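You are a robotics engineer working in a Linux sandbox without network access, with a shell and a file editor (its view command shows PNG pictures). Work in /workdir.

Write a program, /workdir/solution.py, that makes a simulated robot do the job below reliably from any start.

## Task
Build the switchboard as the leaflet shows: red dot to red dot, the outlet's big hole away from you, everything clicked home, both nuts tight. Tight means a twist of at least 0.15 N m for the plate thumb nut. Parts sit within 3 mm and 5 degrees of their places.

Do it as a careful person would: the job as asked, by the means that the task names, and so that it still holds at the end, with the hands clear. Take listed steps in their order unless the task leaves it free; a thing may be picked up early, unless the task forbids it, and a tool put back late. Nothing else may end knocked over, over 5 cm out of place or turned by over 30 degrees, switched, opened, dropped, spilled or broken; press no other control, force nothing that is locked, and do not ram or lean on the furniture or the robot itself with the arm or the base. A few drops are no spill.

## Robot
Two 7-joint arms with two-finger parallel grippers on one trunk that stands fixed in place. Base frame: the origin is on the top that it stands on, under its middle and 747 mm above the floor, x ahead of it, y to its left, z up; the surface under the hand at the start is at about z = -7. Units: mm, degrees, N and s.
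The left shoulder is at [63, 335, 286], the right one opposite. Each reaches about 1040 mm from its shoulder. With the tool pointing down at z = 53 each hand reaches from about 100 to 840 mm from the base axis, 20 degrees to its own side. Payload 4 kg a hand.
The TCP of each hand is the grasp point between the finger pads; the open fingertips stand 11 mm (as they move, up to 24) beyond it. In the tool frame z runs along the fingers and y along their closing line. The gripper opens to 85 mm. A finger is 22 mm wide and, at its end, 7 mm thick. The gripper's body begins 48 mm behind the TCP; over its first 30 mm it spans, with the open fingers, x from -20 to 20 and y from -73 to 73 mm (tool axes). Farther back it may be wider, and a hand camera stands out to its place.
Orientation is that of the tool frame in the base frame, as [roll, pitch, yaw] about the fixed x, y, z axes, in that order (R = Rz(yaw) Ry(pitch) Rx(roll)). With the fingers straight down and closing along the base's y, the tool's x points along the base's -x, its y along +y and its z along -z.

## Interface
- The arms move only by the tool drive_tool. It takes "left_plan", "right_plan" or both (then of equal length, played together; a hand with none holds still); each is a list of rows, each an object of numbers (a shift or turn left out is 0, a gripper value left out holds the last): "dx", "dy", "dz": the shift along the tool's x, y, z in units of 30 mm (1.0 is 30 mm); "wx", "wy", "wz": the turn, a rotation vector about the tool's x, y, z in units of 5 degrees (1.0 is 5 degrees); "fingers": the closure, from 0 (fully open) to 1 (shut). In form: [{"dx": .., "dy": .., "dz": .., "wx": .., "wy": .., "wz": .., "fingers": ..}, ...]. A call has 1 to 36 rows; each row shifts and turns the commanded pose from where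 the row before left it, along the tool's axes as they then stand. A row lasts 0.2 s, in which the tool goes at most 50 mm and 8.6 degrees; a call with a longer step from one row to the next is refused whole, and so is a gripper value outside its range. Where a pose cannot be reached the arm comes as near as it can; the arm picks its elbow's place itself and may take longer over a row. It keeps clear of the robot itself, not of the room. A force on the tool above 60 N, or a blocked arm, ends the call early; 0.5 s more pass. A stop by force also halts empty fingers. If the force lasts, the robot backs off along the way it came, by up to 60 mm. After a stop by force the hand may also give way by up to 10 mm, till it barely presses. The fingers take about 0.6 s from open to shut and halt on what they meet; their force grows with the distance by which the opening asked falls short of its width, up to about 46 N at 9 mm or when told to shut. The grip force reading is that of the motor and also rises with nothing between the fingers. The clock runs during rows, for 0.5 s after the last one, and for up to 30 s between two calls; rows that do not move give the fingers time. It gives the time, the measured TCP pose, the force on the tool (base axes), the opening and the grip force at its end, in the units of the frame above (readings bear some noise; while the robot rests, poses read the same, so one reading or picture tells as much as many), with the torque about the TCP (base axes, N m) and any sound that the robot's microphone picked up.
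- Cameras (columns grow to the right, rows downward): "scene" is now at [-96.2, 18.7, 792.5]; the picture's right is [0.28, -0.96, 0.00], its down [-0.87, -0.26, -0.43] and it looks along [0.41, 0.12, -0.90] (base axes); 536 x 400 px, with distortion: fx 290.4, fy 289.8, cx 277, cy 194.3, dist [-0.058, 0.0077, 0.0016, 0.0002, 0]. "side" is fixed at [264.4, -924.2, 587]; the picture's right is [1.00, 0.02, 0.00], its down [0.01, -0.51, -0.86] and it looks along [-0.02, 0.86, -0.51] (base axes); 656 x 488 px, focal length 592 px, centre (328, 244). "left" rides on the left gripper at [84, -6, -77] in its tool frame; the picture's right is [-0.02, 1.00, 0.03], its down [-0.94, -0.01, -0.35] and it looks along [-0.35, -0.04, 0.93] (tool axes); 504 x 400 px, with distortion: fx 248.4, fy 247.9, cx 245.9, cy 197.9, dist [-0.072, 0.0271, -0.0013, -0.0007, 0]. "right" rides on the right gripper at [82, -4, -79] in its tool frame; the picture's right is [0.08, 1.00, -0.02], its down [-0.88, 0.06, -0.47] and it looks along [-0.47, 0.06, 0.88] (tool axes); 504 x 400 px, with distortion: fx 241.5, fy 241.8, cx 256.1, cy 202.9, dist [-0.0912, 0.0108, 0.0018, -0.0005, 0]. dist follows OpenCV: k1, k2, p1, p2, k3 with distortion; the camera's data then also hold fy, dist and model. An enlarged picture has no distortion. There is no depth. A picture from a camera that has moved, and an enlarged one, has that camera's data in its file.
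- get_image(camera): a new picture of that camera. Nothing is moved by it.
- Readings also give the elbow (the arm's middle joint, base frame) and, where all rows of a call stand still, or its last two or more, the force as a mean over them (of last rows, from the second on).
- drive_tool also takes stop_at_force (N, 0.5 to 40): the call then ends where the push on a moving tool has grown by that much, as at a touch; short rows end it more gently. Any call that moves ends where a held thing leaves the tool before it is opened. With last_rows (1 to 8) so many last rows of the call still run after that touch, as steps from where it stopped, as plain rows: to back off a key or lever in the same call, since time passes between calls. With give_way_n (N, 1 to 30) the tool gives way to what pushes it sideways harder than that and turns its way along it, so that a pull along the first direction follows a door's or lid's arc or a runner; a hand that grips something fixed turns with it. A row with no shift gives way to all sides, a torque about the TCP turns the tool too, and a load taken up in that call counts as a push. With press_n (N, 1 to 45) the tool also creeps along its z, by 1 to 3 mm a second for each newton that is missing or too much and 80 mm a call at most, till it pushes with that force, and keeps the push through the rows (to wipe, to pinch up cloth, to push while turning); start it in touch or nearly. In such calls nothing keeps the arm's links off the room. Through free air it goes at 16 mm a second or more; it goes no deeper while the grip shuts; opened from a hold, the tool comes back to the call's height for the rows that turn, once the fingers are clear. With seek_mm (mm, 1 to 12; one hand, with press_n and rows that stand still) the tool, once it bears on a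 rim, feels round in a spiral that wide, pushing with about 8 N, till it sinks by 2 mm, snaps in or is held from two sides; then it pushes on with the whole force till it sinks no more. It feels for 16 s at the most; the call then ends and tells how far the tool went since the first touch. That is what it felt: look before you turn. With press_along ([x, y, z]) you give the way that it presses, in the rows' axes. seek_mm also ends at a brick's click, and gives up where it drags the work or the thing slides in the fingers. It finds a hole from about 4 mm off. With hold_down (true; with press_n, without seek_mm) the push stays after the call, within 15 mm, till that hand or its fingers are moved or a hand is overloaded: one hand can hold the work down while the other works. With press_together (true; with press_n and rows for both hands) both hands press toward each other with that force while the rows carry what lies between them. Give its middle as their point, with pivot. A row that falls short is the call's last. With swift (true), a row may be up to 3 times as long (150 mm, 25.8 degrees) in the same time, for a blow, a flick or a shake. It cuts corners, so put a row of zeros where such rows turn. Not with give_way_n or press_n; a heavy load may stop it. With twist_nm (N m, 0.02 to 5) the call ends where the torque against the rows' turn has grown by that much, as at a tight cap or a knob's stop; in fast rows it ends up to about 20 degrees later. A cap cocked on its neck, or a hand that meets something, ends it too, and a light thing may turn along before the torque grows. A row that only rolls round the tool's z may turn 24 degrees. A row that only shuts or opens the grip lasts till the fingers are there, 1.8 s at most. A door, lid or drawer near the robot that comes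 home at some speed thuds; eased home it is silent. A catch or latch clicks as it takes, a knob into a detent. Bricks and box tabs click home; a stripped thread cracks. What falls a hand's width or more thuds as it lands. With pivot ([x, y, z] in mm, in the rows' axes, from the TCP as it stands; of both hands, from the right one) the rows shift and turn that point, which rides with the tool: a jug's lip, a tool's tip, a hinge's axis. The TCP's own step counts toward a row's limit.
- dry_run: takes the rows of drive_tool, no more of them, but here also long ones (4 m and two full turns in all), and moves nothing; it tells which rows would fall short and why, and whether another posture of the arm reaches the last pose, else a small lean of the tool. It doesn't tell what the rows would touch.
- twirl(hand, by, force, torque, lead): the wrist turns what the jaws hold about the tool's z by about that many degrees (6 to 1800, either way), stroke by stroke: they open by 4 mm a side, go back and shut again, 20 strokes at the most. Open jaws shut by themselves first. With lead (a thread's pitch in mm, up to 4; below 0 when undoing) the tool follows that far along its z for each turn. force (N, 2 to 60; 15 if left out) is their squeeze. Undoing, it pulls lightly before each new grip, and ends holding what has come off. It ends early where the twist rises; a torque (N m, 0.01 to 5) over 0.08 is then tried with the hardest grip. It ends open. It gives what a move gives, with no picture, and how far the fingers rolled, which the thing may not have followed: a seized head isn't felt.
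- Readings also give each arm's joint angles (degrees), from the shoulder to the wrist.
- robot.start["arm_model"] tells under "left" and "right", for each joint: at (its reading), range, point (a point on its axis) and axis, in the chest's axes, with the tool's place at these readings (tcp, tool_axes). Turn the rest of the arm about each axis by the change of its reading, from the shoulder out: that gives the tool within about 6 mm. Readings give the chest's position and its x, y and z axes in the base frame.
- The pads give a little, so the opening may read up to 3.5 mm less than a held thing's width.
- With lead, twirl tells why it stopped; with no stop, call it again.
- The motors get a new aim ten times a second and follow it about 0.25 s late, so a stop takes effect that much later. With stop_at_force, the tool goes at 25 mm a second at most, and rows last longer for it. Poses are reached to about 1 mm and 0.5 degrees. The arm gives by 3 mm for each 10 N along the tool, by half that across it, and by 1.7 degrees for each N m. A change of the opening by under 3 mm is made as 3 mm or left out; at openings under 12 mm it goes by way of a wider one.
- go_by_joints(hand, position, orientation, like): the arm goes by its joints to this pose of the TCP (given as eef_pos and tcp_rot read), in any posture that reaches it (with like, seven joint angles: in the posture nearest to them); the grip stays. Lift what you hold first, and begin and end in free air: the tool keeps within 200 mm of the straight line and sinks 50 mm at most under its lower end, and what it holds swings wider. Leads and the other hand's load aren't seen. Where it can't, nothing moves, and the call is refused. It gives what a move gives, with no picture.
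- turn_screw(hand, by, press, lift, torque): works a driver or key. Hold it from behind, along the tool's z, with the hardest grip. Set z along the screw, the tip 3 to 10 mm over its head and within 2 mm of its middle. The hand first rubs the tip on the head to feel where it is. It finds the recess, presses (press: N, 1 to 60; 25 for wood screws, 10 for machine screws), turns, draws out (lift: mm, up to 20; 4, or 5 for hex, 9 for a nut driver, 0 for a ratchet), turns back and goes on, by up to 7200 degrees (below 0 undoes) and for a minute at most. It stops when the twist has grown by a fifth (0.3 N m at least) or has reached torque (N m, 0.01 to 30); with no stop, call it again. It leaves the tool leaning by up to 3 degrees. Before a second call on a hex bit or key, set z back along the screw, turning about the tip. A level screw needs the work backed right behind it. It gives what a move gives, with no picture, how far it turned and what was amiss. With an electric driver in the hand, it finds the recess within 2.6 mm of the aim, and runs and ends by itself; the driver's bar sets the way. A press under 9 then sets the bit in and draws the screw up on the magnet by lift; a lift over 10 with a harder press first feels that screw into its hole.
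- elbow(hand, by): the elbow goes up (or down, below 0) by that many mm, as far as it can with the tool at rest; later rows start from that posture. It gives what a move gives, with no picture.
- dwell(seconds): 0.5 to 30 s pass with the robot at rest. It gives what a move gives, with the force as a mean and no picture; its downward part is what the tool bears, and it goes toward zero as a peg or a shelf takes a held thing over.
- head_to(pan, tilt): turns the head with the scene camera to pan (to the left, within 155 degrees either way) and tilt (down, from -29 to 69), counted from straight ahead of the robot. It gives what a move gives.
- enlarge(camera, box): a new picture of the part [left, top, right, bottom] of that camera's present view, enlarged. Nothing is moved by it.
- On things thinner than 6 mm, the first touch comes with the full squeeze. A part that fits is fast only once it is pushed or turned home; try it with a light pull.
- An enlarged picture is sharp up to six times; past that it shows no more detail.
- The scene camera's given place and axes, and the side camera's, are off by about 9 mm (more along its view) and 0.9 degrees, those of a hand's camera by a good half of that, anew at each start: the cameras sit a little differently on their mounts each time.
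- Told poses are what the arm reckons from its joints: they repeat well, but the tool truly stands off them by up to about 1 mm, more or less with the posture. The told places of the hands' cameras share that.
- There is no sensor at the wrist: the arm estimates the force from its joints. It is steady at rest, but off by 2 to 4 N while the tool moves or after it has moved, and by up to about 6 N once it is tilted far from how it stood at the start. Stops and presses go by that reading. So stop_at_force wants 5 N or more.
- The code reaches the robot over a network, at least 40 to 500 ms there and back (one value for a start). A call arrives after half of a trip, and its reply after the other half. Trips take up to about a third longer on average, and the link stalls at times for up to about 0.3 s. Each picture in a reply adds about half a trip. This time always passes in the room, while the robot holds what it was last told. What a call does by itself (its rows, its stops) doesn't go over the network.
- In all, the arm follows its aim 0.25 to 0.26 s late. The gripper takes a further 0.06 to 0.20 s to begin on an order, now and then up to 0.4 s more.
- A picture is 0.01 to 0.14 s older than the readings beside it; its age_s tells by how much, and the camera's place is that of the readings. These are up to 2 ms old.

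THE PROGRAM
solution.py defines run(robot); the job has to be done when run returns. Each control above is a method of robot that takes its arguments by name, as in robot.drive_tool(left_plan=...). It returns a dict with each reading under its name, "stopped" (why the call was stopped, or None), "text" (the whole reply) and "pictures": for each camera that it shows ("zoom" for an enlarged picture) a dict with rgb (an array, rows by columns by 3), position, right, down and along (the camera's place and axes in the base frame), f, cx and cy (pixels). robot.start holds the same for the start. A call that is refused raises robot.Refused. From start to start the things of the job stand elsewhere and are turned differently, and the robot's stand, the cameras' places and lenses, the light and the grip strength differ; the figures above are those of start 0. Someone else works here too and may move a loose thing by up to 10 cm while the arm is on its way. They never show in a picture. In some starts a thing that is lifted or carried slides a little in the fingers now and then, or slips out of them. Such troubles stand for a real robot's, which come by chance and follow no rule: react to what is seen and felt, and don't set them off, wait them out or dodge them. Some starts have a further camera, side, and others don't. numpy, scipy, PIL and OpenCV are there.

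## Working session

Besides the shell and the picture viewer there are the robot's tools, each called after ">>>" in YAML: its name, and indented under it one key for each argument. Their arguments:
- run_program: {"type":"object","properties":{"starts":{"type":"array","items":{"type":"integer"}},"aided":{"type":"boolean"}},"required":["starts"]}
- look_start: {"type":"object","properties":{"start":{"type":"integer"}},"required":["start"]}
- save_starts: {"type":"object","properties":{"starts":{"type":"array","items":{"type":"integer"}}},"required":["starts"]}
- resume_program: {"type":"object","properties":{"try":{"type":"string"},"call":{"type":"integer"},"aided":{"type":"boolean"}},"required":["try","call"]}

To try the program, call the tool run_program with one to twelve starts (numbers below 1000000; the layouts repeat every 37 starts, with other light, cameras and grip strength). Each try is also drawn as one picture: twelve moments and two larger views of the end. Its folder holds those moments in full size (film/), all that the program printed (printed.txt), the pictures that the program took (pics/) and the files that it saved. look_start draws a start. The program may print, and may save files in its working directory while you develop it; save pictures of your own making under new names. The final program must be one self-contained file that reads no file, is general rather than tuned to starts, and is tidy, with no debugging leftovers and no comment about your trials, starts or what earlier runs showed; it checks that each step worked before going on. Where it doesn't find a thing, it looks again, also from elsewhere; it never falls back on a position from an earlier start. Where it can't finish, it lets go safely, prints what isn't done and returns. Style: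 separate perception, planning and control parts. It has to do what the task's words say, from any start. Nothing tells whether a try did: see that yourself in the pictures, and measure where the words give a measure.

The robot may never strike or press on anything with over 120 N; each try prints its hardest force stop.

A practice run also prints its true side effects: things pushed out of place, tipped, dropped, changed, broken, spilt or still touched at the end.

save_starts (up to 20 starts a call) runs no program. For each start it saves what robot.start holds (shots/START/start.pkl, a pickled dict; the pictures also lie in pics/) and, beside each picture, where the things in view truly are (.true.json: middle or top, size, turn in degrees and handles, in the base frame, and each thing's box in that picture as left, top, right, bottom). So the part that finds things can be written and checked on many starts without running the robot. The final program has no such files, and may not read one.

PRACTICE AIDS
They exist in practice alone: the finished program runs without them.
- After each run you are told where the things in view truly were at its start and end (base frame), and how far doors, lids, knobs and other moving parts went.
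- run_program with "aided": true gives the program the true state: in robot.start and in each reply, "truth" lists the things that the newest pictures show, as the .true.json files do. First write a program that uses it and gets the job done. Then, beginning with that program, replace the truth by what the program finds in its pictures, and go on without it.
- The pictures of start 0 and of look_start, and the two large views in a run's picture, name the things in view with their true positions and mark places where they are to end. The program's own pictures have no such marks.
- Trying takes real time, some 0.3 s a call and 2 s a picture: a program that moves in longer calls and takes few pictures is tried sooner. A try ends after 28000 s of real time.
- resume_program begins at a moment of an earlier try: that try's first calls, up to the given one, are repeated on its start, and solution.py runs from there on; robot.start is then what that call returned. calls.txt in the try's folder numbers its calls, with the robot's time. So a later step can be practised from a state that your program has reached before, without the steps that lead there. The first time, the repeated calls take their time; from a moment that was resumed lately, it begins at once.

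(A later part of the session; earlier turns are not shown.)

```bash
cd /workdir && cat src/d_calib.py src/e_fit.py src/f_survey.py
```

```text
def match_patch(image, patch, near, reach):
    """Sub-pixel corner (row, column) of a patch in an image, and how well it matches."""
    low = np.maximum(np.rint(near).astype(int) - reach, 0)
    window = image[low[0]:low[0] + patch.shape[0] + 2 * reach, low[1]:low[1] + patch.shape[1] + 2 * reach]
    if np.any(np.array(window.shape) < np.array(patch.shape) + 2):
        return near, 0.0
    score = cv2.matchTemplate(window, patch, cv2.TM_CCOEFF_NORMED)
    row, col = np.add(np.unravel_index(score[1:-1, 1:-1].argmax(), score[1:-1, 1:-1].shape), 1)
    offset = [peak_offset(*score[row - 1:row + 2, col]), peak_offset(*score[row, col - 1:col + 2])]
    return low + [row, col] + offset, score[row, col]


def peak_offset(before, peak, after):
    return np.clip(0.5 * (before - after) / np.minimum(before - 2 * peak + after, -1e-9), -0.5, 0.5)


def track_lettering(views, label):
    """Pixels of the same bits of the label's lettering in each view (NaN where not seen)."""
    step, side = 0.25, 48
    grid = level_grid(label, (-85, 85), (-55, 55), step)
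    inks = []
    for view in views:
        pixels = view.project(grid)
        plan = view.sample(view.rgb.astype(np.float32).mean(axis=2), pixels)
        ink = cv2.morphologyEx(plan, cv2.MORPH_BLACKHAT, np.ones((13, 13), np.uint8))
        ink -= cv2.morphologyEx(ink, cv2.MORPH_OPEN, np.ones((45, 1), np.uint8))
        inks.append(cv2.GaussianBlur(ink * view.shows(pixels, 3), (0, 0), 1.2))
    inked = cv2.boxFilter(inks[0], -1, (side, 8 * side))[len(grid) // 2]
    start = np.array([len(grid) // 2 - 4 * side, np.argmax(inked[side:-side]) + side // 2])
    strip = inks[0][start[0]:start[0] + 8 * side, start[1]:start[1] + side]
    tracks = np.full((len(views), 8, 2), np.nan)
    for i, (view, ink) in enumerate(zip(views, inks)):
        found, _ = match_patch(ink, strip, start, 80)
        for k in range(8):
            corner, score = match_patch(ink, strip[k * side:(k + 1) * side], found + [k * side, 0], 10)
            if score > 0.8:
                middle = grid[0, 0] + label[:3, :2] @ (corner + (side - 1) / 2) * step
                tracks[i, k] = view.project(middle)
    return tracks


class Calibration:
    """How an arm's camera mount and the zeros of its joints differ from what is told."""

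    SPREAD = np.array([5.0] * 3 + [0.5] * 3 + [0.1] * 7)

    def __init__(self, model, values=np.zeros(13)):
        self.model, self.zeros = model, values[6:13]
        self.mount = shift(*values[:3]) @ turn(*values[3:6])

    def bias(self, postures):
        """The moves that take the tool from its told poses to its true ones."""
        return self.model.forward(postures + self.zeros) @ inverse(self.model.forward(postures))

    def correct(self, views):
        for view, bias in zip(views, self.bias(np.array([view.joints for view in views]))):
            view.pose = bias @ view.told @ self.mount


def calibrate(models, views, label):
    """Calibrations of the arms from each one's views of the label, the label's height and the remaining error."""
    def calibrations(values):
        found = [Calibration(model, own) for model, own in zip(models, values[:-1].reshape(len(models), -1))]
        for calibration, own in zip(found, views):
            calibration.correct(own)
        return found

    def scatter(values):
        calibrations(values)
        points = np.array([view.on_level(track, values[-1]) for view, track in zip(every_view, tracks)])
        middle = np.nansum(points, axis=0) / np.maximum(seen.sum(axis=0), 1)[:, None]
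        return np.nan_to_num(points - middle)[..., :2]

    every_view, spread = sum(views, []), np.tile(Calibration.SPREAD, len(models))
    values = np.append(0 * spread, label[2, 3])
    for _ in range(2):
        calibrations(values)
        tracks = track_lettering(every_view, shift(z=values[-1] - label[2, 3]) @ label)
        seen = np.isfinite(tracks[..., 0])
        values = least_squares(lambda v: np.append(scatter(v), 0.35 * v[:-1] / spread), values,
                               loss="soft_l1", f_scale=0.4, x_scale=[*spread, 5]).x
    enough = all(np.sum(own.sum(axis=1) >= 3) >= 9 for own in np.split(seen, len(models)))
    return calibrations(values), values[-1], np.percentile(norm(scatter(values))[seen], 85) if enough else np.inf


def first_hits(view, scene, pixels):
    """Colour, distance and face normal of what a scene of (pose, solids) shows at these pixels."""
    rays = view.rays(pixels)
    colour = np.full(len(rays), "table", dtype="U8")
    distance, normal = np.full(len(rays), np.inf), np.zeros_like(rays)
    for pose, solids in scene:
        eye, local = apply(inverse(pose), view.eye), rays @ pose[:3, :3]
        for solid in solids:
            corners = view.project(apply(pose, solid.corners))
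            near = np.flatnonzero(np.all((pixels >= corners.min(axis=0)) & (pixels <= corners.max(axis=0)), axis=1))
            if len(near):
                reach, face = solid.hit(eye, local[near])
                nearer = reach < distance[near]
                hits = near[nearer]
                colour[hits], distance[hits], normal[hits] = solid.colour, reach[nearer], face[nearer] @ pose[:3, :3].T
    return colour, distance, normal


class Outline:
    """Points along the edges that a shape shows in a view, and where the picture has them."""

    SPACING = 7.0

    def __init__(self, view, pose, solids):
        self.view = view
        rows = []
        for index, solid in enumerate(solids):
            world = apply(pose, solid.core)
            pixels, depths = view.project(world), view.depth(world)
            if depths.min() < 5:
                continue
            hull = cv2.convexHull(pixels.astype(np.float32), returnPoints=False)[:, 0]
            edges = {tuple(sorted(pair)) for pair in zip(hull, np.roll(hull, 1))} | set(solid.creases)
            for a, b in edges:
                count = min(int(norm(pixels[b] - pixels[a]) / self.SPACING + 0.75), 400)
                share = (np.arange(count) + 0.5) / max(count, 1)
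                share = share * depths[a] / (share * depths[a] + (1 - share) * depths[b])
                normal = unit((pixels[b] - pixels[a])[::-1] * [1, -1])
                normal *= 1 if normal @ (pixels[a] - pixels.mean(axis=0)) >= 0 else -1
                points = solid.core[a] + share[:, None] * (solid.core[b] - solid.core[a])
                rows.append(np.column_stack([points, np.tile([*normal, solid.fillet, index, a, b], (count, 1)), share]))
        self.rows = np.vstack(rows) if rows else np.zeros((0, 10))
        self.keep(view.shows(self.pixels(pose), 4))
        self.keep(self._visible(pose, solids))
        self.found = self.pixels(pose)
        self.weight = np.zeros(len(self.rows))

    def keep(self, which):
        self.rows = self.rows[which]

    def pixel_size(self, pose, scale=1.0):
        return self.view.depth(apply(pose, self.rows[:, :3] * scale)) / self.view.focal[0]

    def pixels(self, pose, scale=1.0):
        rounding = self.rows[:, 5] * scale / self.pixel_size(pose, scale)
        return self.view.project(apply(pose, self.rows[:, :3] * scale)) + self.rows[:, 3:5] * rounding[:, None]

    def _visible(self, pose, solids):
        """Edges that nothing hides and that part two colours or two differently lit faces."""
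        scene = [(pose, solids)] + self.view.others
        pixels, normals = self.pixels(pose), self.rows[:, 3:5]
        own = norm(apply(pose, self.rows[:, :3]) - self.view.eye)
        own_colour = np.array([solid.colour for solid in solids])[self.rows[:, 6].astype(int)]
        inside = 1.5 + 1.8 * (own_colour == "mirror") / self.pixel_size(pose)
        beyond = 1.5 + 0.45 * self.rows[:, 5] / self.pixel_size(pose)
        colour, distance, face = (np.split(values, 2) for values in first_hits(
            self.view, scene, np.vstack([pixels - inside[:, None] * normals, pixels + beyond[:, None] * normals])))
        sharp = np.array([bool(solid.creases) for solid in solids])[self.rows[:, 6].astype(int)]
        unhidden = (colour[0] == own_colour) & (np.maximum(*distance) > own - 2.5)
        return unhidden & ((colour[0] != colour[1]) | (sharp & (np.sum(face[0] * face[1], axis=1) < 0.5)))

    def search(self, pose, reach):
        """Looks across each edge, up to reach mm away, for the strongest step in colour."""
        if not len(self.rows):
            return
        pixels, normals = self.pixels(pose), self.rows[:, 3:5]
        span = int(max(reach / np.median(self.pixel_size(pose)), 3.0)) + 2
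        offsets = np.arange(-span, span + 1.0)
        across = pixels[:, None] + normals[:, None] * offsets[:, None]
        along = (normals[:, ::-1] * [1, -1])[:, None]
        profile = np.mean([self.view.sample(self.view.opponent, across + k * along) for k in (-3, -1, 1, 3)], axis=0)
        step = norm(profile[:, 2:] - profile[:, :-2])
        contrast = step / np.sqrt(profile[:, 1:-1, 0] + 20)
        peak = (step[:, 1:-1] >= step[:, :-2]) & (step[:, 1:-1] >= step[:, 2:])
        merit = peak * np.minimum(contrast[:, 1:-1], 1.5) * (1 - 0.6 * (offsets[2:-2] / span) ** 2)
        rows, best = np.arange(len(step)), merit.argmax(axis=1) + 1
        fine = peak_offset(step[rows, best - 1], step[rows, best], step[rows, best + 1])
        self.found = pixels + normals * (offsets[best + 1] + fine)[:, None]
        self.weight = np.clip((merit.max(axis=1) - 0.2) / 0.6, 0, 1)

    def errors(self, pose, scale=1.0):
        """Distance in mm of each edge point from where it was found."""
        return np.sum((self.pixels(pose, scale) - self.found) * self.rows[:, 3:5], axis=1) * self.pixel_size(pose, scale)


class Fit:
    """A pose fitted to pictures; `support` is the share of the edges that they confirm."""

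    def __init__(self, views, solids, pose, slack, reaches=(3.0, 1.5, 0.8), frame=None, scale_slack=0.0):
        """slack: how far (mm, degrees) the pose may shift along and turn about the axes of frame."""
        frame = shift(*pose[:3, 3]) if frame is None else frame
        within = inverse(frame) @ pose
        slack = np.append(slack, scale_slack)
        free = np.flatnonzero(slack)
        values = np.zeros(7)

        def pose_of(v):
            return frame @ shift(*v[:3]) @ turn(*v[3:6]) @ within

        def errors(v):
            return np.concatenate([o.errors(pose_of(v), (1 + v[6]) / drawn) for o in outlines])

        for reach in reaches:
            drawn = 1 + values[6]
            shape = [solid.scaled(drawn) for solid in solids] if values[6] else solids
            outlines = [Outline(view, pose_of(values), shape) for view in views]
            for outline in outlines:
                outline.search(pose_of(values), reach)
            weight = np.concatenate([outline.weight for outline in outlines])
            size = np.concatenate([outline.pixel_size(pose_of(values)) for outline in outlines])
            start, error = values.copy(), errors(values)
            jacobian = np.column_stack([(errors(values + 1e-3 * np.eye(7)[i]) - error) / 1e-3 for i in free])
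            for tolerance in np.geomspace(reach / 2, reach / 5, 8):
                left = error + jacobian @ (values - start)[free]
                trust = weight / (1 + (left / np.maximum(tolerance, 0.7 * size)) ** 2) ** 2 / (0.5 + 2 * size) ** 2
                normal = jacobian.T @ (jacobian * trust[:, None]) + np.diag(slack[free] ** -2.0)
                values[free] -= np.linalg.solve(normal, jacobian.T @ (trust * left) + values[free] / slack[free] ** 2)
        self.pose, self.scale = pose_of(values), 1 + values[6]
        self.outlines = outlines
        confirmed = (np.abs(errors(values)) < 0.25 + 1.2 * size) & (weight > 0.15)
        self.count = int(confirmed.sum())
        self.support = self.count / max(len(confirmed), 20)


class Plan:
    """The table as seen from above, put together from several views."""

    CELL = 2.0
    CORNER = np.float32([-300, -1150])
    SHAPE = (680, 1150)
    BANDS = [np.s_[row:row + 40] for row in range(0, 680, 40)]

    def __init__(self, views, level):
        self.level = level
        shares = self.blend(views, self.points(level + 12), lambda view: [view.colours.table, view.colours.wood, 1])
        self.table, self.wood, self.other = shares[0], shares[1], shares[2] - shares[0] - shares[1]
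        self.bare = self._bare(views)
        self.top = self.footprint(self.points()[largest_piece(self.bare)][::7])

    @classmethod
    def cells(cls, points):
        """Row and column of points."""
        return (np.asarray(points)[..., :2] - cls.CORNER) / cls.CELL

    @classmethod
    def at(cls, layer, points):
        """What a layer holds under points."""
        cells = np.clip(cls.cells(points) + 0.5, 0, np.subtract(cls.SHAPE, 1)).astype(int)
        return layer[cells[..., 0], cells[..., 1]]

    @classmethod
    def points(cls, z=0.0):
        x, y = np.indices(cls.SHAPE, np.float32) * cls.CELL + cls.CORNER[:, None, None]
        return np.dstack([x, y, np.full_like(x, z)])

    @classmethod
    def footprint(cls, points):
        mask = np.zeros(cls.SHAPE, np.uint8)
        fill_hull(mask, cls.cells(points)[:, ::-1], 1)
        return mask > 0

    @classmethod
    def depth_in(cls, mask):
        """How many mm each cell lies inside a mask."""
        return cv2.distanceTransform(mask.astype(np.uint8), cv2.DIST_L2, 5) * cls.CELL

    @classmethod
    def grown(cls, mask, by):
        """A mask grown by so many mm, or shrunk if that is below 0."""
        return cls.depth_in(~mask) <= by if by > 0 else cls.depth_in(mask) > -by

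    @classmethod
    def blend(cls, views, points, layers_of):
        """What layers of the views show at these points, trusting steep views most; 0 where unseen."""
        sums = None
        for view in views:
            clear = view.clear.astype(np.float32)
            image = np.dstack([layer * clear for layer in layers_of(view)] + [clear])
            sums = np.zeros((*cls.SHAPE, image.shape[2]), np.float32) if sums is None else sums
            for rows in cls.BANDS:
                pixels = view.project(points[rows])
                weight = view.shows(pixels, 1) * unit(view.eye - points[rows])[..., 2] ** 8
                sums[rows] += view.sample(image, pixels) * weight[..., None]
            view.forget()
        *totals, trust = cv2.split(sums)
        return [np.where(trust > 0.02, total / (trust + 1e-9), 0) for total in totals]

    def _bare(self, views):
        """Where any view shows the bare table."""
        points = self.points(self.level)
        seen = np.zeros(self.SHAPE, bool)
        for view in views:
            table = ndimage.binary_erosion(view.colours.table > 0.7, np.ones((2, 2)))
            for rows in self.BANDS:
                pixels, steep = view.project(points[rows]), unit(view.eye - points[rows])[..., 2] > 0.45
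                seen[rows] |= view.pick(table, pixels) & view.shows(pixels, 1) & steep
            view.forget()
        return self.grown(self.grown(seen, -4), 4)

    def locate(self, kind, taken=()):
        """How well a long thing's top view matches at best, and its pose there, at height 0."""
        free = self.top.copy()
        for part in taken:
            free &= ~self.footprint(part.corners)
        layers = [cv2.pyrDown(layer * free) for layer in (self.table, self.wood, self.other)]
        half = int(kind.size[0] / self.CELL / 4) + 8
        best = (-np.inf, None)
        for yaw in np.arange(-180.0, 0.0, 1.5):
            drawing = np.zeros((4 * half + 1,) * 2, np.uint8)
            for solid in kind.solids:
                cells = apply(turn(z=yaw), solid.corners)[:, 1::-1] / self.CELL + 2 * half
                fill_hull(drawing, cells, 1 if solid.colour == "wood" else 2)
            solid, around = drawing > 0, self.grown(drawing > 0, 14) & (drawing == 0)
            patterns = [around / around.sum(), (drawing == 1) / solid.sum(), (drawing == 2) / solid.sum()]
            score = sum(cv2.filter2D(layer, -1, 4 * cv2.pyrDown(pattern), borderType=cv2.BORDER_CONSTANT)
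                        for layer, pattern in zip(layers, patterns)) - 1
            if score.max() > best[0]:
                cell = np.unravel_index(score.argmax(), score.shape)
                best = (score.max(), shift(*(self.CORNER + 2 * self.CELL * np.array(cell))) @ turn(z=yaw))
        return best

    def furniture(self, known):
        """Heights of what isn't of the kit: rests, leaflet, clutter, the wall and the robot's trunk."""
        explained = ~self.grown(self.top, -15)
        for corners in [part.corners for part in known] + [solid.corners for solid in TRUNK]:
            explained |= self.footprint(corners)
        explained = self.grown(explained, 5)
        x = self.points()[..., 0]
        beyond = self.depth_in(~self.top)
        wall = (beyond > 0) & (x > x[self.top].max() - 200)
        heights = np.where(wall, 700, np.clip(2 * (beyond - 100), 0, 250)).astype(np.float32)
        heights[(self.wood > 0.4) & ~explained] = 11
        bulky = self.grown(self.grown(~self.bare & ~explained & (x > 200), -30), 45) & ~self.bare
        pieces, count = ndimage.label(bulky & ~explained)
        for piece in range(1, count + 1):
            heights = np.maximum(heights, self._bulk_heights(self.points()[pieces == piece]))
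        return stand_on(heights + np.float32(self.level), np.eye(4), TRUNK)

    def _bulk_heights(self, points):
        """A wide thing is taken to slope up from its front edge, like the leaflet; a small one is a lump."""
        area = self.grown(self.footprint(points), 6)
        if np.ptp(points[:, 1]) < 250:
            return area * np.float32(100 if len(points) > 700 else 0)
        normals = np.array([turn(z=angle)[:3, 0] for angle in range(-50, 51)])
        reach = points @ normals.T
        front = np.percentile(reach, 0.5, axis=0)
        best = np.argmax(np.sum(reach < front + 10, axis=0))
        return (area * np.clip(1.6 * (self.points() @ normals[best] - front[best] + 10), 0, 280)).astype(np.float32)


def largest_piece(mask):
    pieces, _ = ndimage.label(mask)
    return pieces == np.argmax(np.bincount(pieces.ravel())[1:]) + 1


def stand_on(heights, pose, solids):
    """Raises a plan of heights to the tops of these solids."""
    for solid in solids:
        corners = apply(pose, solid.corners)
        cells = Plan.cells(corners)
        low = np.maximum(cells.min(axis=0).astype(int), 0)
        high = np.maximum(cells.max(axis=0).astype(int) + 2, 0)
        patch = heights[low[0]:high[0], low[1]:high[1]]
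        if patch.size:
            tops = np.full(patch.shape, -np.inf, np.float32)
            fill_hull(tops, (cells - low)[:, ::-1], float(corners[:, 2].max()))
            np.maximum(patch, tops, out=patch)
    return heights


def red_dot_first(views, part):
    """A long part's pose, turned so that its red dot lies where its shape has it."""
    dot = next(solid for solid in part.kind.solids if solid.colour == "red").corners.mean(axis=0)
    ring = np.array([turn(z=angle)[:3, 0] for angle in range(0, 360, 30)])

    def redness(pose):
        steps = []
        for view in views:
            pixels = view.project(apply(pose, dot + np.array([2.0, 7.0])[:, None, None] * ring))
            if view.shows(pixels, 1).all():
                inner, outer = np.median(view.sample(view.colours.green + view.colours.blue / 2, pixels), axis=1)
                steps.append(outer - inner)
        return np.percentile(steps, 75) if steps else 0.1

    return max((part.pose, part.pose @ turn(z=180)), key=redness)
```

```bash
cd /workdir && cat src/g_recognise.py src/h_scene.py src/k_kin.py
```

```text
# Logarithmic ranges: brightness against the table's and blueness, first on upright faces, which mirror
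# the table, then on level ones, which in shadow look like upright ones; last the greenness.
LOOKS = {
    "white": ((-0.5, 3.0), (-0.15, 0.12), (0.3, 3.0), (-0.12, 0.1), (-0.03, 0.03)),
    "dark": ((-4.0, -0.85), (-0.1, 0.35), (-2.0, -0.35), (-0.1, 0.1), (-0.05, 0.06)),
    "hole": ((-4.0, -0.6), (-1.0, 0.4), (-4.0, -0.5), (-1.0, 0.4), (-0.2, 0.2)),
    "pocket": ((-4.0, -0.6), (-3.0, 0.2), (-4.0, 2.0), (-3.0, -0.2), (0.0, 1.0)),
    "steel": ((-0.8, 0.6), (-0.12, 0.3), (-0.3, 1.5), (-0.12, 0.08), (-0.04, 0.04)),
    "mirror": ((-0.9, 0.6), (-0.12, 0.4), (-0.6, 1.2), (-0.12, 0.2), (-0.06, 0.06)),
    "grey": ((-1.5, -0.4), (-0.15, 0.2), (-0.3, 0.4), (-0.07, 0.07), (-0.04, 0.04)),
    "cream": ((-0.7, 0.5), (-0.4, -0.12), (-0.2, 1.0), (-0.3, -0.08), (-0.02, 0.12)),
    "green": ((-2.0, 1.0), (0.0, 0.7), (-1.0, 1.0), (-0.1, 0.5), (0.16, 2.0)),
    "blue": ((-2.0, 1.0), (0.5, 3.0), (-1.0, 1.0), (0.5, 3.0), (-0.3, 0.16)),
    "red": ((-2.0, 1.0), (-3.0, 0.0), (-1.0, 1.0), (-3.0, -0.2), (-2.0, -0.22)),
    "wood": ((-2.0, 0.0), (-1.2, -0.1), (-1.2, 0.4), (-1.3, -0.25), (-0.2, 0.12)),
    "brass": ((-2.0, 2.0), (-3.0, -0.4), (-1.0, 2.0), (-3.0, -0.3), (0.0, 1.0)),
    "print": ((-4.0, 3.0), (-3.0, 3.0), (-4.0, 3.0), (-3.0, 3.0), (-3.0, 3.0)),
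}
COLOURS = np.array(sorted([*LOOKS, "table"]))


class Evidence:
    """How much better each colour would explain each bit of a view than the known things do."""

    STRIDE = 3

    def __init__(self, view):
        self.view = view
        coarse = np.s_[::self.STRIDE, ::self.STRIDE]
        colours = view.colours
        light, blue, green, table, wood = (layer[coarse].ravel() for layer in (
            colours.light, colours.blue, colours.green, colours.table, colours.wood))
        self.shape = view.clear[coarse].shape
        self.pixels = np.indices(self.shape)[::-1].reshape(2, -1).T * float(self.STRIDE)

        def within(values, limits, soft):
            return ramp(values, limits[0] - soft, limits[0]) * ramp(values, limits[1] + soft, limits[1])

        def match(colour):
            if colour == "table":
                return [np.maximum(table * ramp(light, -1.2, -0.8), wood / 2)] * 2
            looks = LOOKS[colour]
            upright, level = (within(light, looks[k], 0.3) * within(blue, looks[k + 1], 0.1) for k in (0, 2))
            return np.array([upright, np.maximum(level, 0.7 * upright)]) * within(green, looks[4], 0.06)

        matches = np.array([match(colour) for colour in COLOURS])
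        colour, self.distance, normal = first_hits(view, view.others, self.pixels)
        known = matches[COLOURS.searchsorted(colour), :, np.arange(len(colour))].max(axis=1)
        self.gains = (matches - np.maximum(known, 0.15)) * view.clear[coarse].ravel()

    def oddness(self, kinds):
        """A picture of how much each bit looks like a part of these kinds that isn't known yet."""
        colours = {solid.colour for kind in kinds for solid in kind.solids[:2]} - {"mirror"}
        odd = self.gains[COLOURS.searchsorted(list(colours))].max(axis=(0, 1)).reshape(self.shape)
        return np.kron(odd.clip(0), np.ones((self.STRIDE,) * 2, np.float32))[:self.view.size[1], :self.view.size[0]]

    def rough_scores(self, kind, poses, share):
        """The area that a part would explain at each pose, from a share of its specks."""
        points, normals, colours = (values[:int(share * len(values))] for values in kind.specks)
        local = inverse(self.view.pose) @ poses
        seen = apply(local, points)
        cells = np.rint((seen[..., :2] / seen[..., 2:] * self.view.focal + self.view.centre) / self.STRIDE)
        inside = np.all((cells >= 0) & (cells < self.shape[::-1]), axis=-1)
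        index = np.where(inside, cells @ [1, self.shape[1]], 0).astype(int)
        distance = np.sqrt(np.einsum("npi,npi->np", seen, seen))
        eyes = -np.einsum("ni,nij->nj", local[:, :3, 3], local[:, :3, :3])
        area = np.maximum(eyes @ normals.T - np.sum(points * normals, axis=1), 0) / distance
        level = poses[:, 2, :3] @ unit(normals).T > 0.75
        gain = self.gains[COLOURS.searchsorted(colours), level.astype(int), index]
        return np.sum(gain * area * (inside & (distance < self.distance[index] + 2)), axis=1) / share

    def score(self, kind, pose):
        """The area that a part at a pose explains, and the area that it shows."""
        colour, distance, normal = first_hits(self.view, [(pose, kind.solids)], self.pixels)
        shown = np.flatnonzero((distance < self.distance + 2) & self.view.shows(self.pixels))
        area = (self.STRIDE * self.view.depth(pose[:3, 3]) / self.view.focal[0]) ** 2
        gain = self.gains[COLOURS.searchsorted(colour[shown]), (normal[shown, 2] > 0.75).astype(int), shown]
        return np.array([gain.sum(), len(shown)]) * area


class Sighting:
    """A guess at a part, fitted to the edges in some views, and how well the views bear it out."""

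    def __init__(self, evidence, kind, pose, slack, axes=np.eye(4)):
        frame = axes.copy()
        frame[:3, 3] = apply(pose, kind.middle)
        fit = Fit([each.view for each in evidence], kind.solids, pose, slack, (2.5, 1.2, 0.8), frame)
        self.kind, self.pose, self.support = kind, fit.pose, fit.support
        score, area = sum(each.score(kind, fit.pose) for each in evidence)
        self.match = score / max(area, 100.0)
        self.merit = score * (0.3 + self.support)
        self.quality = self.support + max(self.match, 0)
        self.edges = fit.count * fit.support

    @property
    def sure(self):
        return self.match > 0.35 and self.support > 0.68

    @property
    def likely(self):
        return self.support > np.interp(self.match, (0, 0.2), (0.78, 0.58))


def climb(evidence, kind, seeds, spread, keep, axes=np.eye(4)):
    """Improves the best of some poses by chance steps of some spread along and about the axes.

    Returns the best score and pose.
    """
    def scores_of(poses, share):
        chunks = np.array_split(poses, len(poses) // 120 + 1)
        return sum(np.concatenate([each.rough_scores(kind, chunk, share) for chunk in chunks]) for each in evidence)

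    chance = np.random.default_rng(0)
    poses = seeds[np.argsort(-scores_of(seeds, 0.2))[:keep]]
    for size in np.geomspace(1, 0.15, 9):
        tries = max(24, 90 // len(poses))
        steps = chance.normal(size=(len(poses) * tries, 6)) * spread * size
        steps[::tries] = 0
        moved = np.repeat(poses @ shift(*kind.middle), tries, axis=0)
        moved[:, :3, :3] = turns(steps[:, 3:] @ axes[:3, :3].T)[:, :3, :3] @ moved[:, :3, :3]
        moved[:, :3, 3] += steps[:, :3] @ axes[:3, :3].T
        moved = moved @ shift(*-kind.middle)
        scores = scores_of(moved, 0.35 if size > 0.4 else 1.0).reshape(-1, tries)
        best = np.arange(len(poses)) * tries + scores.argmax(axis=1)
        poses = moved[best[np.argsort(-scores.max(axis=1))[:max(2, int(0.75 * len(poses)))]]]
    return scores.max(), poses[0]


def scattered(pose, kind, spread, count):
    """Poses strewn about one, up to some spread along and about its level axes."""
    steps = np.random.default_rng(0).uniform(-1, 1, (count, 6)) * spread
    frame = shift(*apply(pose, kind.middle)) @ turn(z=heading(pose[:3, 0]))
    return frame @ turns(steps[:, 3:], steps[:, :3]) @ inverse(frame) @ pose


def lying_like(pose, kind):
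    """The pose of a part that is turned like this one and lies on the origin."""
    centred = shift(*-apply(pose, kind.middle)) @ pose
    return shift(z=-apply(centred, kind.corners)[:, 2].min()) @ centred


def resting_poses(kind, point):
    """For each face that a part can lie on, poses turned every way about a point of its support."""
    faces = [np.eye(4), turn(x=90), turn(x=180)] + ([turn(y=90), turn(y=-90), turn(x=-90)] if kind.turns else [])
    places = turns([(0, 0, yaw) for yaw in range(0, 360, 20) for _ in range(5)],
                   point + np.tile([(0, 0, 0), (6, 0, 0), (-6, 0, 0), (0, 6, 0), (0, -6, 0)], (18, 1)))
    return [places @ lying_like(face, kind) for face in faces]


def look_alikes(part, kinds):
    """The kinds and poses that look much like a part."""
    kind = part.kind
    if not kind.in_row:
        changes = [np.eye(4), turn(y=180)]
    else:
        changes = [turn(z=angle) for angle in range(0, 360, 90 if kind.size[0] > kind.size[1] else 180)]
    return itertools.product([other for other in kinds if np.array_equal(other.grip_size, kind.grip_size)],
                             [part.pose @ shift(*kind.middle) @ change @ shift(*-kind.middle) for change in changes])


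def recognise(views, kinds, point, anyhow=False):
    """The likeliest small part that lies flat on a point, or else leans there anyhow."""
    def sighting(kind, pose):
        tilt = 5 if anyhow or kind.turns else 0.1
        return Sighting(evidence, kind, pose, (3, 3, 1, tilt, tilt, 6))

    evidence = [Evidence(view) for view in views]
    starts = sorted(((kind, seeds) for kind in kinds for seeds in resting_poses(kind, point)),
                    key=lambda start: -sum(each.rough_scores(*start, 0.2) for each in evidence).max())
    guesses = [(*climb(evidence, kind, seeds, (3.5, 3.5, 0.5, 0, 0, 10), 4), kind) for kind, seeds in starts[:16]]
    if anyhow:
        places = point + np.random.default_rng(0).uniform((-9, -9, -8), (9, 9, 30), (3000, 3))
        for kind in kinds:
            seeds = poses_of(Rotation.random(3000, 0), places) @ shift(*-kind.middle)
            guesses.append((*climb(evidence, kind, seeds, (3, 3, 3, 12, 12, 12), 50), kind))
    guesses.sort(key=lambda guess: -guess[0])
    best = max((sighting(kind, pose) for _, pose, kind in guesses[:6]), key=lambda each: each.merit)
    if not best.kind.in_row:
        return max((sighting(*guess) for guess in look_alikes(best, kinds)),
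                   key=lambda each: each.edges * (1 + 0.03 * each.pose[2, 2]))
    return sighting(*max(look_alikes(best, kinds), key=lambda guess: sum(each.score(*guess)[0] for each in evidence)))


def follow(views, part, slack, axes=np.eye(4)):
    """A sighting of a part that should be within about some slack of its pose."""
    evidence = [Evidence(view) for view in views]
    sighting = Sighting(evidence, part.kind, part.pose, np.divide(slack, 5), axes)
    if sighting.support < 0.85:
        _, pose = climb(evidence, part.kind, np.array([part.pose] * 4), np.array(slack), 4, axes)
        if part.kind.turns is None:
            pose = pose @ turn(z=-turn_of(inverse(part.pose) @ pose)[2])
        others = [Sighting(evidence, part.kind, start, slack, axes) for start in (part.pose, pose)]
        return max(sighting, *others, key=lambda each: each.quality + 0.05 * (each is sighting))
    return sighting


def follow_down(views, part, depth):
    """The best sighting of a part that may have sunk straight down by up to some depth."""
    return max((follow(views, Part(part.kind, shift(z=-z) @ part.pose), (3, 3, 4, 5, 5, 5))
                for z in np.linspace(0, depth, int(depth / 8) + 2)), key=lambda each: each.quality)


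def mistaken(view, part, kinds):
    """Whether a view shows a module of another kind than thought, or one that is the other way round."""
    evidence = Evidence(view)
    best = max(evidence.score(*guess)[0] for guess in look_alikes(part, kinds))
    return part.kind.in_row and best > evidence.score(part.kind, part.pose)[0] + 70


def measure_box(views, pose):
    """The support, the box's pose and the kit's scale, from close views of the box's ends."""
    evidence, found = [Evidence(view) for view in views], []
    for scale in np.arange(0.9, 1.12, 0.03):
        kind = make_kinds(scale)["box"]
        seeds = scattered(shift(z=(scale - 1) * BOX_HEIGHT) @ pose, kind, (20, 10, 3, 0, 0, 2), 300)
        _, start = climb(evidence, kind, seeds, (4, 2, 1, 0, 0, 0.5), 4)
        fit = Fit(views, kind.solids, start, (4, 4, 3, 0, 0, 1), (5, 3, 1.5, 0.8), start, 0.03)
        found.append((fit.support, fit.pose, scale * fit.scale))
    return max(found, key=lambda each: each[0])


def find_long_part(views, part):
    """The likeliest pose of the grid or the plate, which has been moved or has fallen from where it was."""
    evidence = [Evidence(view) for view in views]
    seeds = np.vstack([scattered(part.pose, part.kind, (110, 110, 6, 8, 0, 25), 4000),
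                       scattered(shift(z=-25) @ part.pose, part.kind, (25, 35, 35, 30, 10, 10), 4000)])
    return climb(evidence, part.kind, seeds, (10, 4, 4, 8, 2, 2), 40, part.pose)[1]


def measure_long_part(views, part):
    """A sighting of the grid or the plate from close views of its ends."""
    evidence = [Evidence(view) for view in views]
    seeds = scattered(part.pose, part.kind, (6, 5, 7, 14, 1, 1.5), 800)
    _, pose = climb(evidence, part.kind, seeds, (2, 2, 2, 4, 0.7, 0.7), 8, part.pose)
    if part.kind.name in DOT_X:
        pose = red_dot_first(views, Part(part.kind, pose))
    best = Sighting(evidence, part.kind, pose, (3, 3, 3, 5, 1, 1), pose)
    for step in np.random.default_rng(0).uniform(-1, 1, (16, 6)) * (2, 3, 4, 4, 0.7, 0.5):
        if best.support < 0.88:
            other = Sighting(evidence, part.kind, best.pose @ shift(*step[:3]) @ turn(*step[3:]), (3, 3, 3, 5, 1, 1), pose)
            best = max(best, other, key=lambda each: each.quality)
    return best


class Scene:
    """What is known of the table and of the things on it.

    `parts` lists neither what a hand holds nor what is `lost`. `free` is where parts may be laid down.
    """

    def __init__(self, plan, kinds, box_pose):
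        self.level, self.top, self.kinds = plan.level, plan.top, kinds
        self.small_kinds = [kind for kind in kinds.values() if not kind.long]
        self.box = Part(kinds["box"], box_pose, fitted=True)
        self.parts, self.lost, self.false_places = [self.box], [], []
        self.furnish(plan)

    def furnish(self, plan):
        self.furniture = plan.furniture(self.parts)
        self.free = Plan.grown(self.top, -40)
        for part in self.parts:
            self.free &= ~Plan.footprint(part.corners)

    def named(self, name):
        return [part for part in self.parts if part.kind.name == name]

    def loose(self, name):
        return [part for part in self.named(name) if not part.fitted]

    def surplus(self, name):
        """How many more parts of a kind are known than the kit has."""
        return len(self.named(name)) - sum(step.name == name for step in STEPS)

    def missing(self, long):
        return [kind for name, kind in self.kinds.items() if kind.long == long and self.surplus(name) < 0]

    def note(self, sighting):
        """Adds the part of a sighting if that is to be believed, and tells whether it is."""
        log('note', sighting.kind.name, apply(sighting.pose, sighting.kind.middle), round(angle_between(sighting.pose[:3, 2], UP)), f'm {sighting.match:.2f} s {sighting.support:.2f}', check(sighting))
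        part = Part(sighting.kind, sighting.pose)
        believed = sighting.likely and Plan.at(self.furniture, part.middle) < part.middle[2] + 100
        self.parts += [part] * int(believed)
        return believed

    def lose(self, part):
        self.parts = [other for other in self.parts if other is not part]
        self.lost.append(part)

    def heights(self, without=None):
        heights = self.furniture.copy()
        for part in self.parts:
            if part is not without:
                stand_on(heights, part.pose, part.kind.solids)
        return heights

    def dress(self, views, *without):
        """Tells the views which known things they may show."""
        for view in views:
            view.others = [(part.pose, part.kind.solids) for part in self.parts if part not in without]
        return views

    def seat(self, step):
        """The pose of a step's part when it is fitted."""
        base = self.named(step.base)[0]
        return base.pose @ shift(step.x * base.kind.scale, 0, step.z * base.kind.scale)

    def align(self, views, base):
        """Corrects the pose of the box, or of the grid with all that is clicked into it, from some views."""
        base = self.named(base)[0]
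        clicked = [step.name for step in STEPS if step.clicks and step.base == base.kind.name]
        group = [base] + [part for part in self.parts if part.fitted and part.kind.name in clicked]
        solids = [solid.moved(inverse(base.pose) @ part.pose) for part in group for solid in part.kind.solids]
        fit = Fit(self.dress(views, *group), solids, base.pose, (1.5, 1.5, 0.3, 0, 0, 0.4), (2.0, 1.0, 0.6), base.pose)
        log('align', base.kind.name, (inverse(base.pose) @ fit.pose)[:3, 3], round(turn_of(inverse(base.pose) @ fit.pose)[2], 2), round(fit.support, 2), fit.count)
        if fit.support > 0.5:
            change = fit.pose @ inverse(base.pose)
            for part in self.parts if base is self.box else group:
                part.pose = change @ part.pose if part.fitted else part.pose
        return fit.support > 0.5

    def forget_moved(self, views):
        """Drops the loose parts that the views show to be no longer at their places."""
        for part in [part for part in self.parts if not part.fitted]:
            showing = [view for view in views if view.shows(view.project(part.corners), 2).mean() > 0.7]
            if showing:
                view = min(showing, key=lambda view: norm(view.eye - part.middle))
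                score, area = Evidence(*self.dress([view], part)).score(part.kind, part.pose)
                log('still', part.kind.name, round(score / max(area, 1), 2))
                if area > 200 and score < 0.25 * area:
                    self.lose(part)

    def odd_places(self, views):
        """Points of the table, or of things on it, where the views show something like a missing small part."""
        kinds, points = self.missing(long=False), Plan.points()
        points[..., 2] = cv2.medianBlur(self.heights(), 5)
        odd = Plan.blend(self.dress(views), points + 12 * UP, lambda view: [Evidence(view).oddness(kinds)])[0]
        tall = self.furniture > self.level + 13
        trunk = Plan.grown(stand_on(np.full(Plan.SHAPE, -9, np.float32), np.eye(4), TRUNK) > 0, 8)
        odd = cv2.GaussianBlur(odd * (Plan.grown(self.top, -10) & ~tall & ~trunk), (0, 0), 6 / Plan.CELL)
        odd *= np.interp(Plan.depth_in(self.top & ~(tall & (points[..., 0] > 200))), (0, 70), (0.45, 1))
        for place in self.false_places:
            odd[norm(points[..., :2] - place[:2]) < 30] *= 0.4
        places = []
        while odd.max() > 0.13 and len(places) < 24:
            cell = np.unravel_index(odd.argmax(), odd.shape)
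            distance = norm(points[..., :2] - points[cell][:2])
            weights = np.maximum(odd - 0.4 * odd[cell], 0)[distance < 26]
            places.append(np.append(np.average(points[distance < 26], 0, weights)[:2], points[cell][2]))
            log('odd', places[-1], round(float(odd[cell]), 2))
            odd *= ramp(norm(points[..., :2] - places[-1][:2]), 28, 48)
        return places


def rough_scene(plan):
    """A scene with the box alone, taken a little larger than usual, where a plan shows it."""
    kinds = make_kinds(1.04)
    _, pose = plan.locate(kinds["box"])
    return Scene(plan, kinds, shift(z=plan.level + BOARD_HEIGHT + BOX_HEIGHT) @ pose)


# =============================================================================
# Planning
# =============================================================================

class ArmModel:
    """Kinematics of one arm, from the model that the robot tells."""

    SWIVELS = np.radians([0.0, 15, -15, 30, -30])[:, None]

    def __init__(self, model, chest):
        self.low, self.high = np.array(model["range"], float).T
        self.points, self.axes = np.zeros((7, 3)), np.zeros((7, 3))
        frame = chest.copy()
        for i, (point, axis) in enumerate(zip(np.array(model["point"]), np.array(model["axis"]))):
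            self.points[i], self.axes[i] = apply(frame, point), unit(frame[:3, :3] @ axis)
            frame = frame @ shift(*point) @ turn(*(-axis * model["at"][i])) @ shift(*-point)
        tool = shift(*model["tcp"])
        tool[:3, :3] = Rotation.from_matrix(np.array(model["tool_axes"]).T).as_matrix()
        self.tool = frame @ tool
        self.shoulder = np.array([*self.points[0, :2], self.points[1, 2]])
        self.upper, self.fore = np.diff(self.points[[1, 3, 5], 2])
        self.hand = self.tool[2, 3] - self.points[5, 2]
        self.signs = np.sign(self.axes.sum(axis=1))

    def forward(self, postures):
        """Tool poses for rows of joint angles."""
        frames = np.eye(4)
        for point, axis, angles in zip(self.points, self.axes, postures.T):
            frames = frames @ turns(np.outer(angles, axis), point) @ shift(*-point)
        return frames @ self.tool

    def postures(self, poses):
        """For each tool pose the easiest elbow-up posture and its strain, which is inf out of reach."""
        reach = (poses[:, :3, 3] - self.hand * poses[:, :3, 2] - self.shoulder)[:, None]
        span, along = norm(reach)[..., None], unit(reach)
        foot = (self.upper ** 2 - self.fore ** 2 + span ** 2) / (2 * span)
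        above = unit(UP - along * along[..., 2:])
        out = above * np.cos(self.SWIVELS) + np.cross(along, above) * np.sin(self.SWIVELS)
        elbow = foot * along + np.sqrt(np.maximum(self.upper ** 2 - foot ** 2, 1.0)) * out
        upper, fore = unit(elbow), unit(reach - elbow)
        hinge = unit(np.cross(upper, fore))
        shoulder = self._zyz(np.stack([np.cross(hinge, upper), hinge, upper], -1))
        shoulder = np.where(np.abs(shoulder[..., 2:]) > 90, shoulder * [1, -1, 1] + [180, 0, 180], shoulder)
        wrist = np.stack([np.cross(hinge, fore), hinge, fore], -2) @ poses[:, None, :3, :3] @ self.tool[:3, :3].T
        bend = angle_between(upper, fore)[..., None]
        postures = wrap(np.concatenate([shoulder, bend, self._zyz(wrist)], -1) * self.signs)
        strain = self.strain(postures)
        return postures[np.arange(len(poses)), strain.argmin(axis=1)], strain.min(axis=1)

    def strain(self, postures):
        """How awkward postures are: near a stop, nearly stretched, or with twisted links."""
        room = np.minimum(postures - self.low, self.high - postures)
        room[..., 3] = np.minimum(room[..., 3] * 3, (postures[..., 3] - 14) / 1.5)
        room[..., 5] = np.minimum(room[..., 5], postures[..., 5] - 10)
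        margin = room.min(axis=-1)
        twist = 0.3 * np.abs(postures[..., 2]) + 0.1 * np.abs(postures[..., 4])
        return np.where(margin < 1.5, np.inf, 3 * np.maximum(0, 20 - margin) + twist)

    def stretched(self, posture):
        """A like posture with the hand pointing down, well away from the column."""
        return np.array([posture[0] - posture[2] / 2, 22, 0, 108, 0, 50, posture[6]])

    @staticmethod
    def effort(before, after):
        """About how many seconds it takes from one posture to another."""
        return np.max(np.abs(after - before) / [25, 25, 80, 25, 40, 40, 40], axis=-1)

    @staticmethod
    def _zyz(frames):
        return np.degrees(np.stack([np.arctan2(frames[..., 1, 2], frames[..., 0, 2]),
                                    np.arccos(np.clip(frames[..., 2, 2], -1, 1)),
                                    np.arctan2(frames[..., 2, 1], -frames[..., 2, 0])], -1))
```

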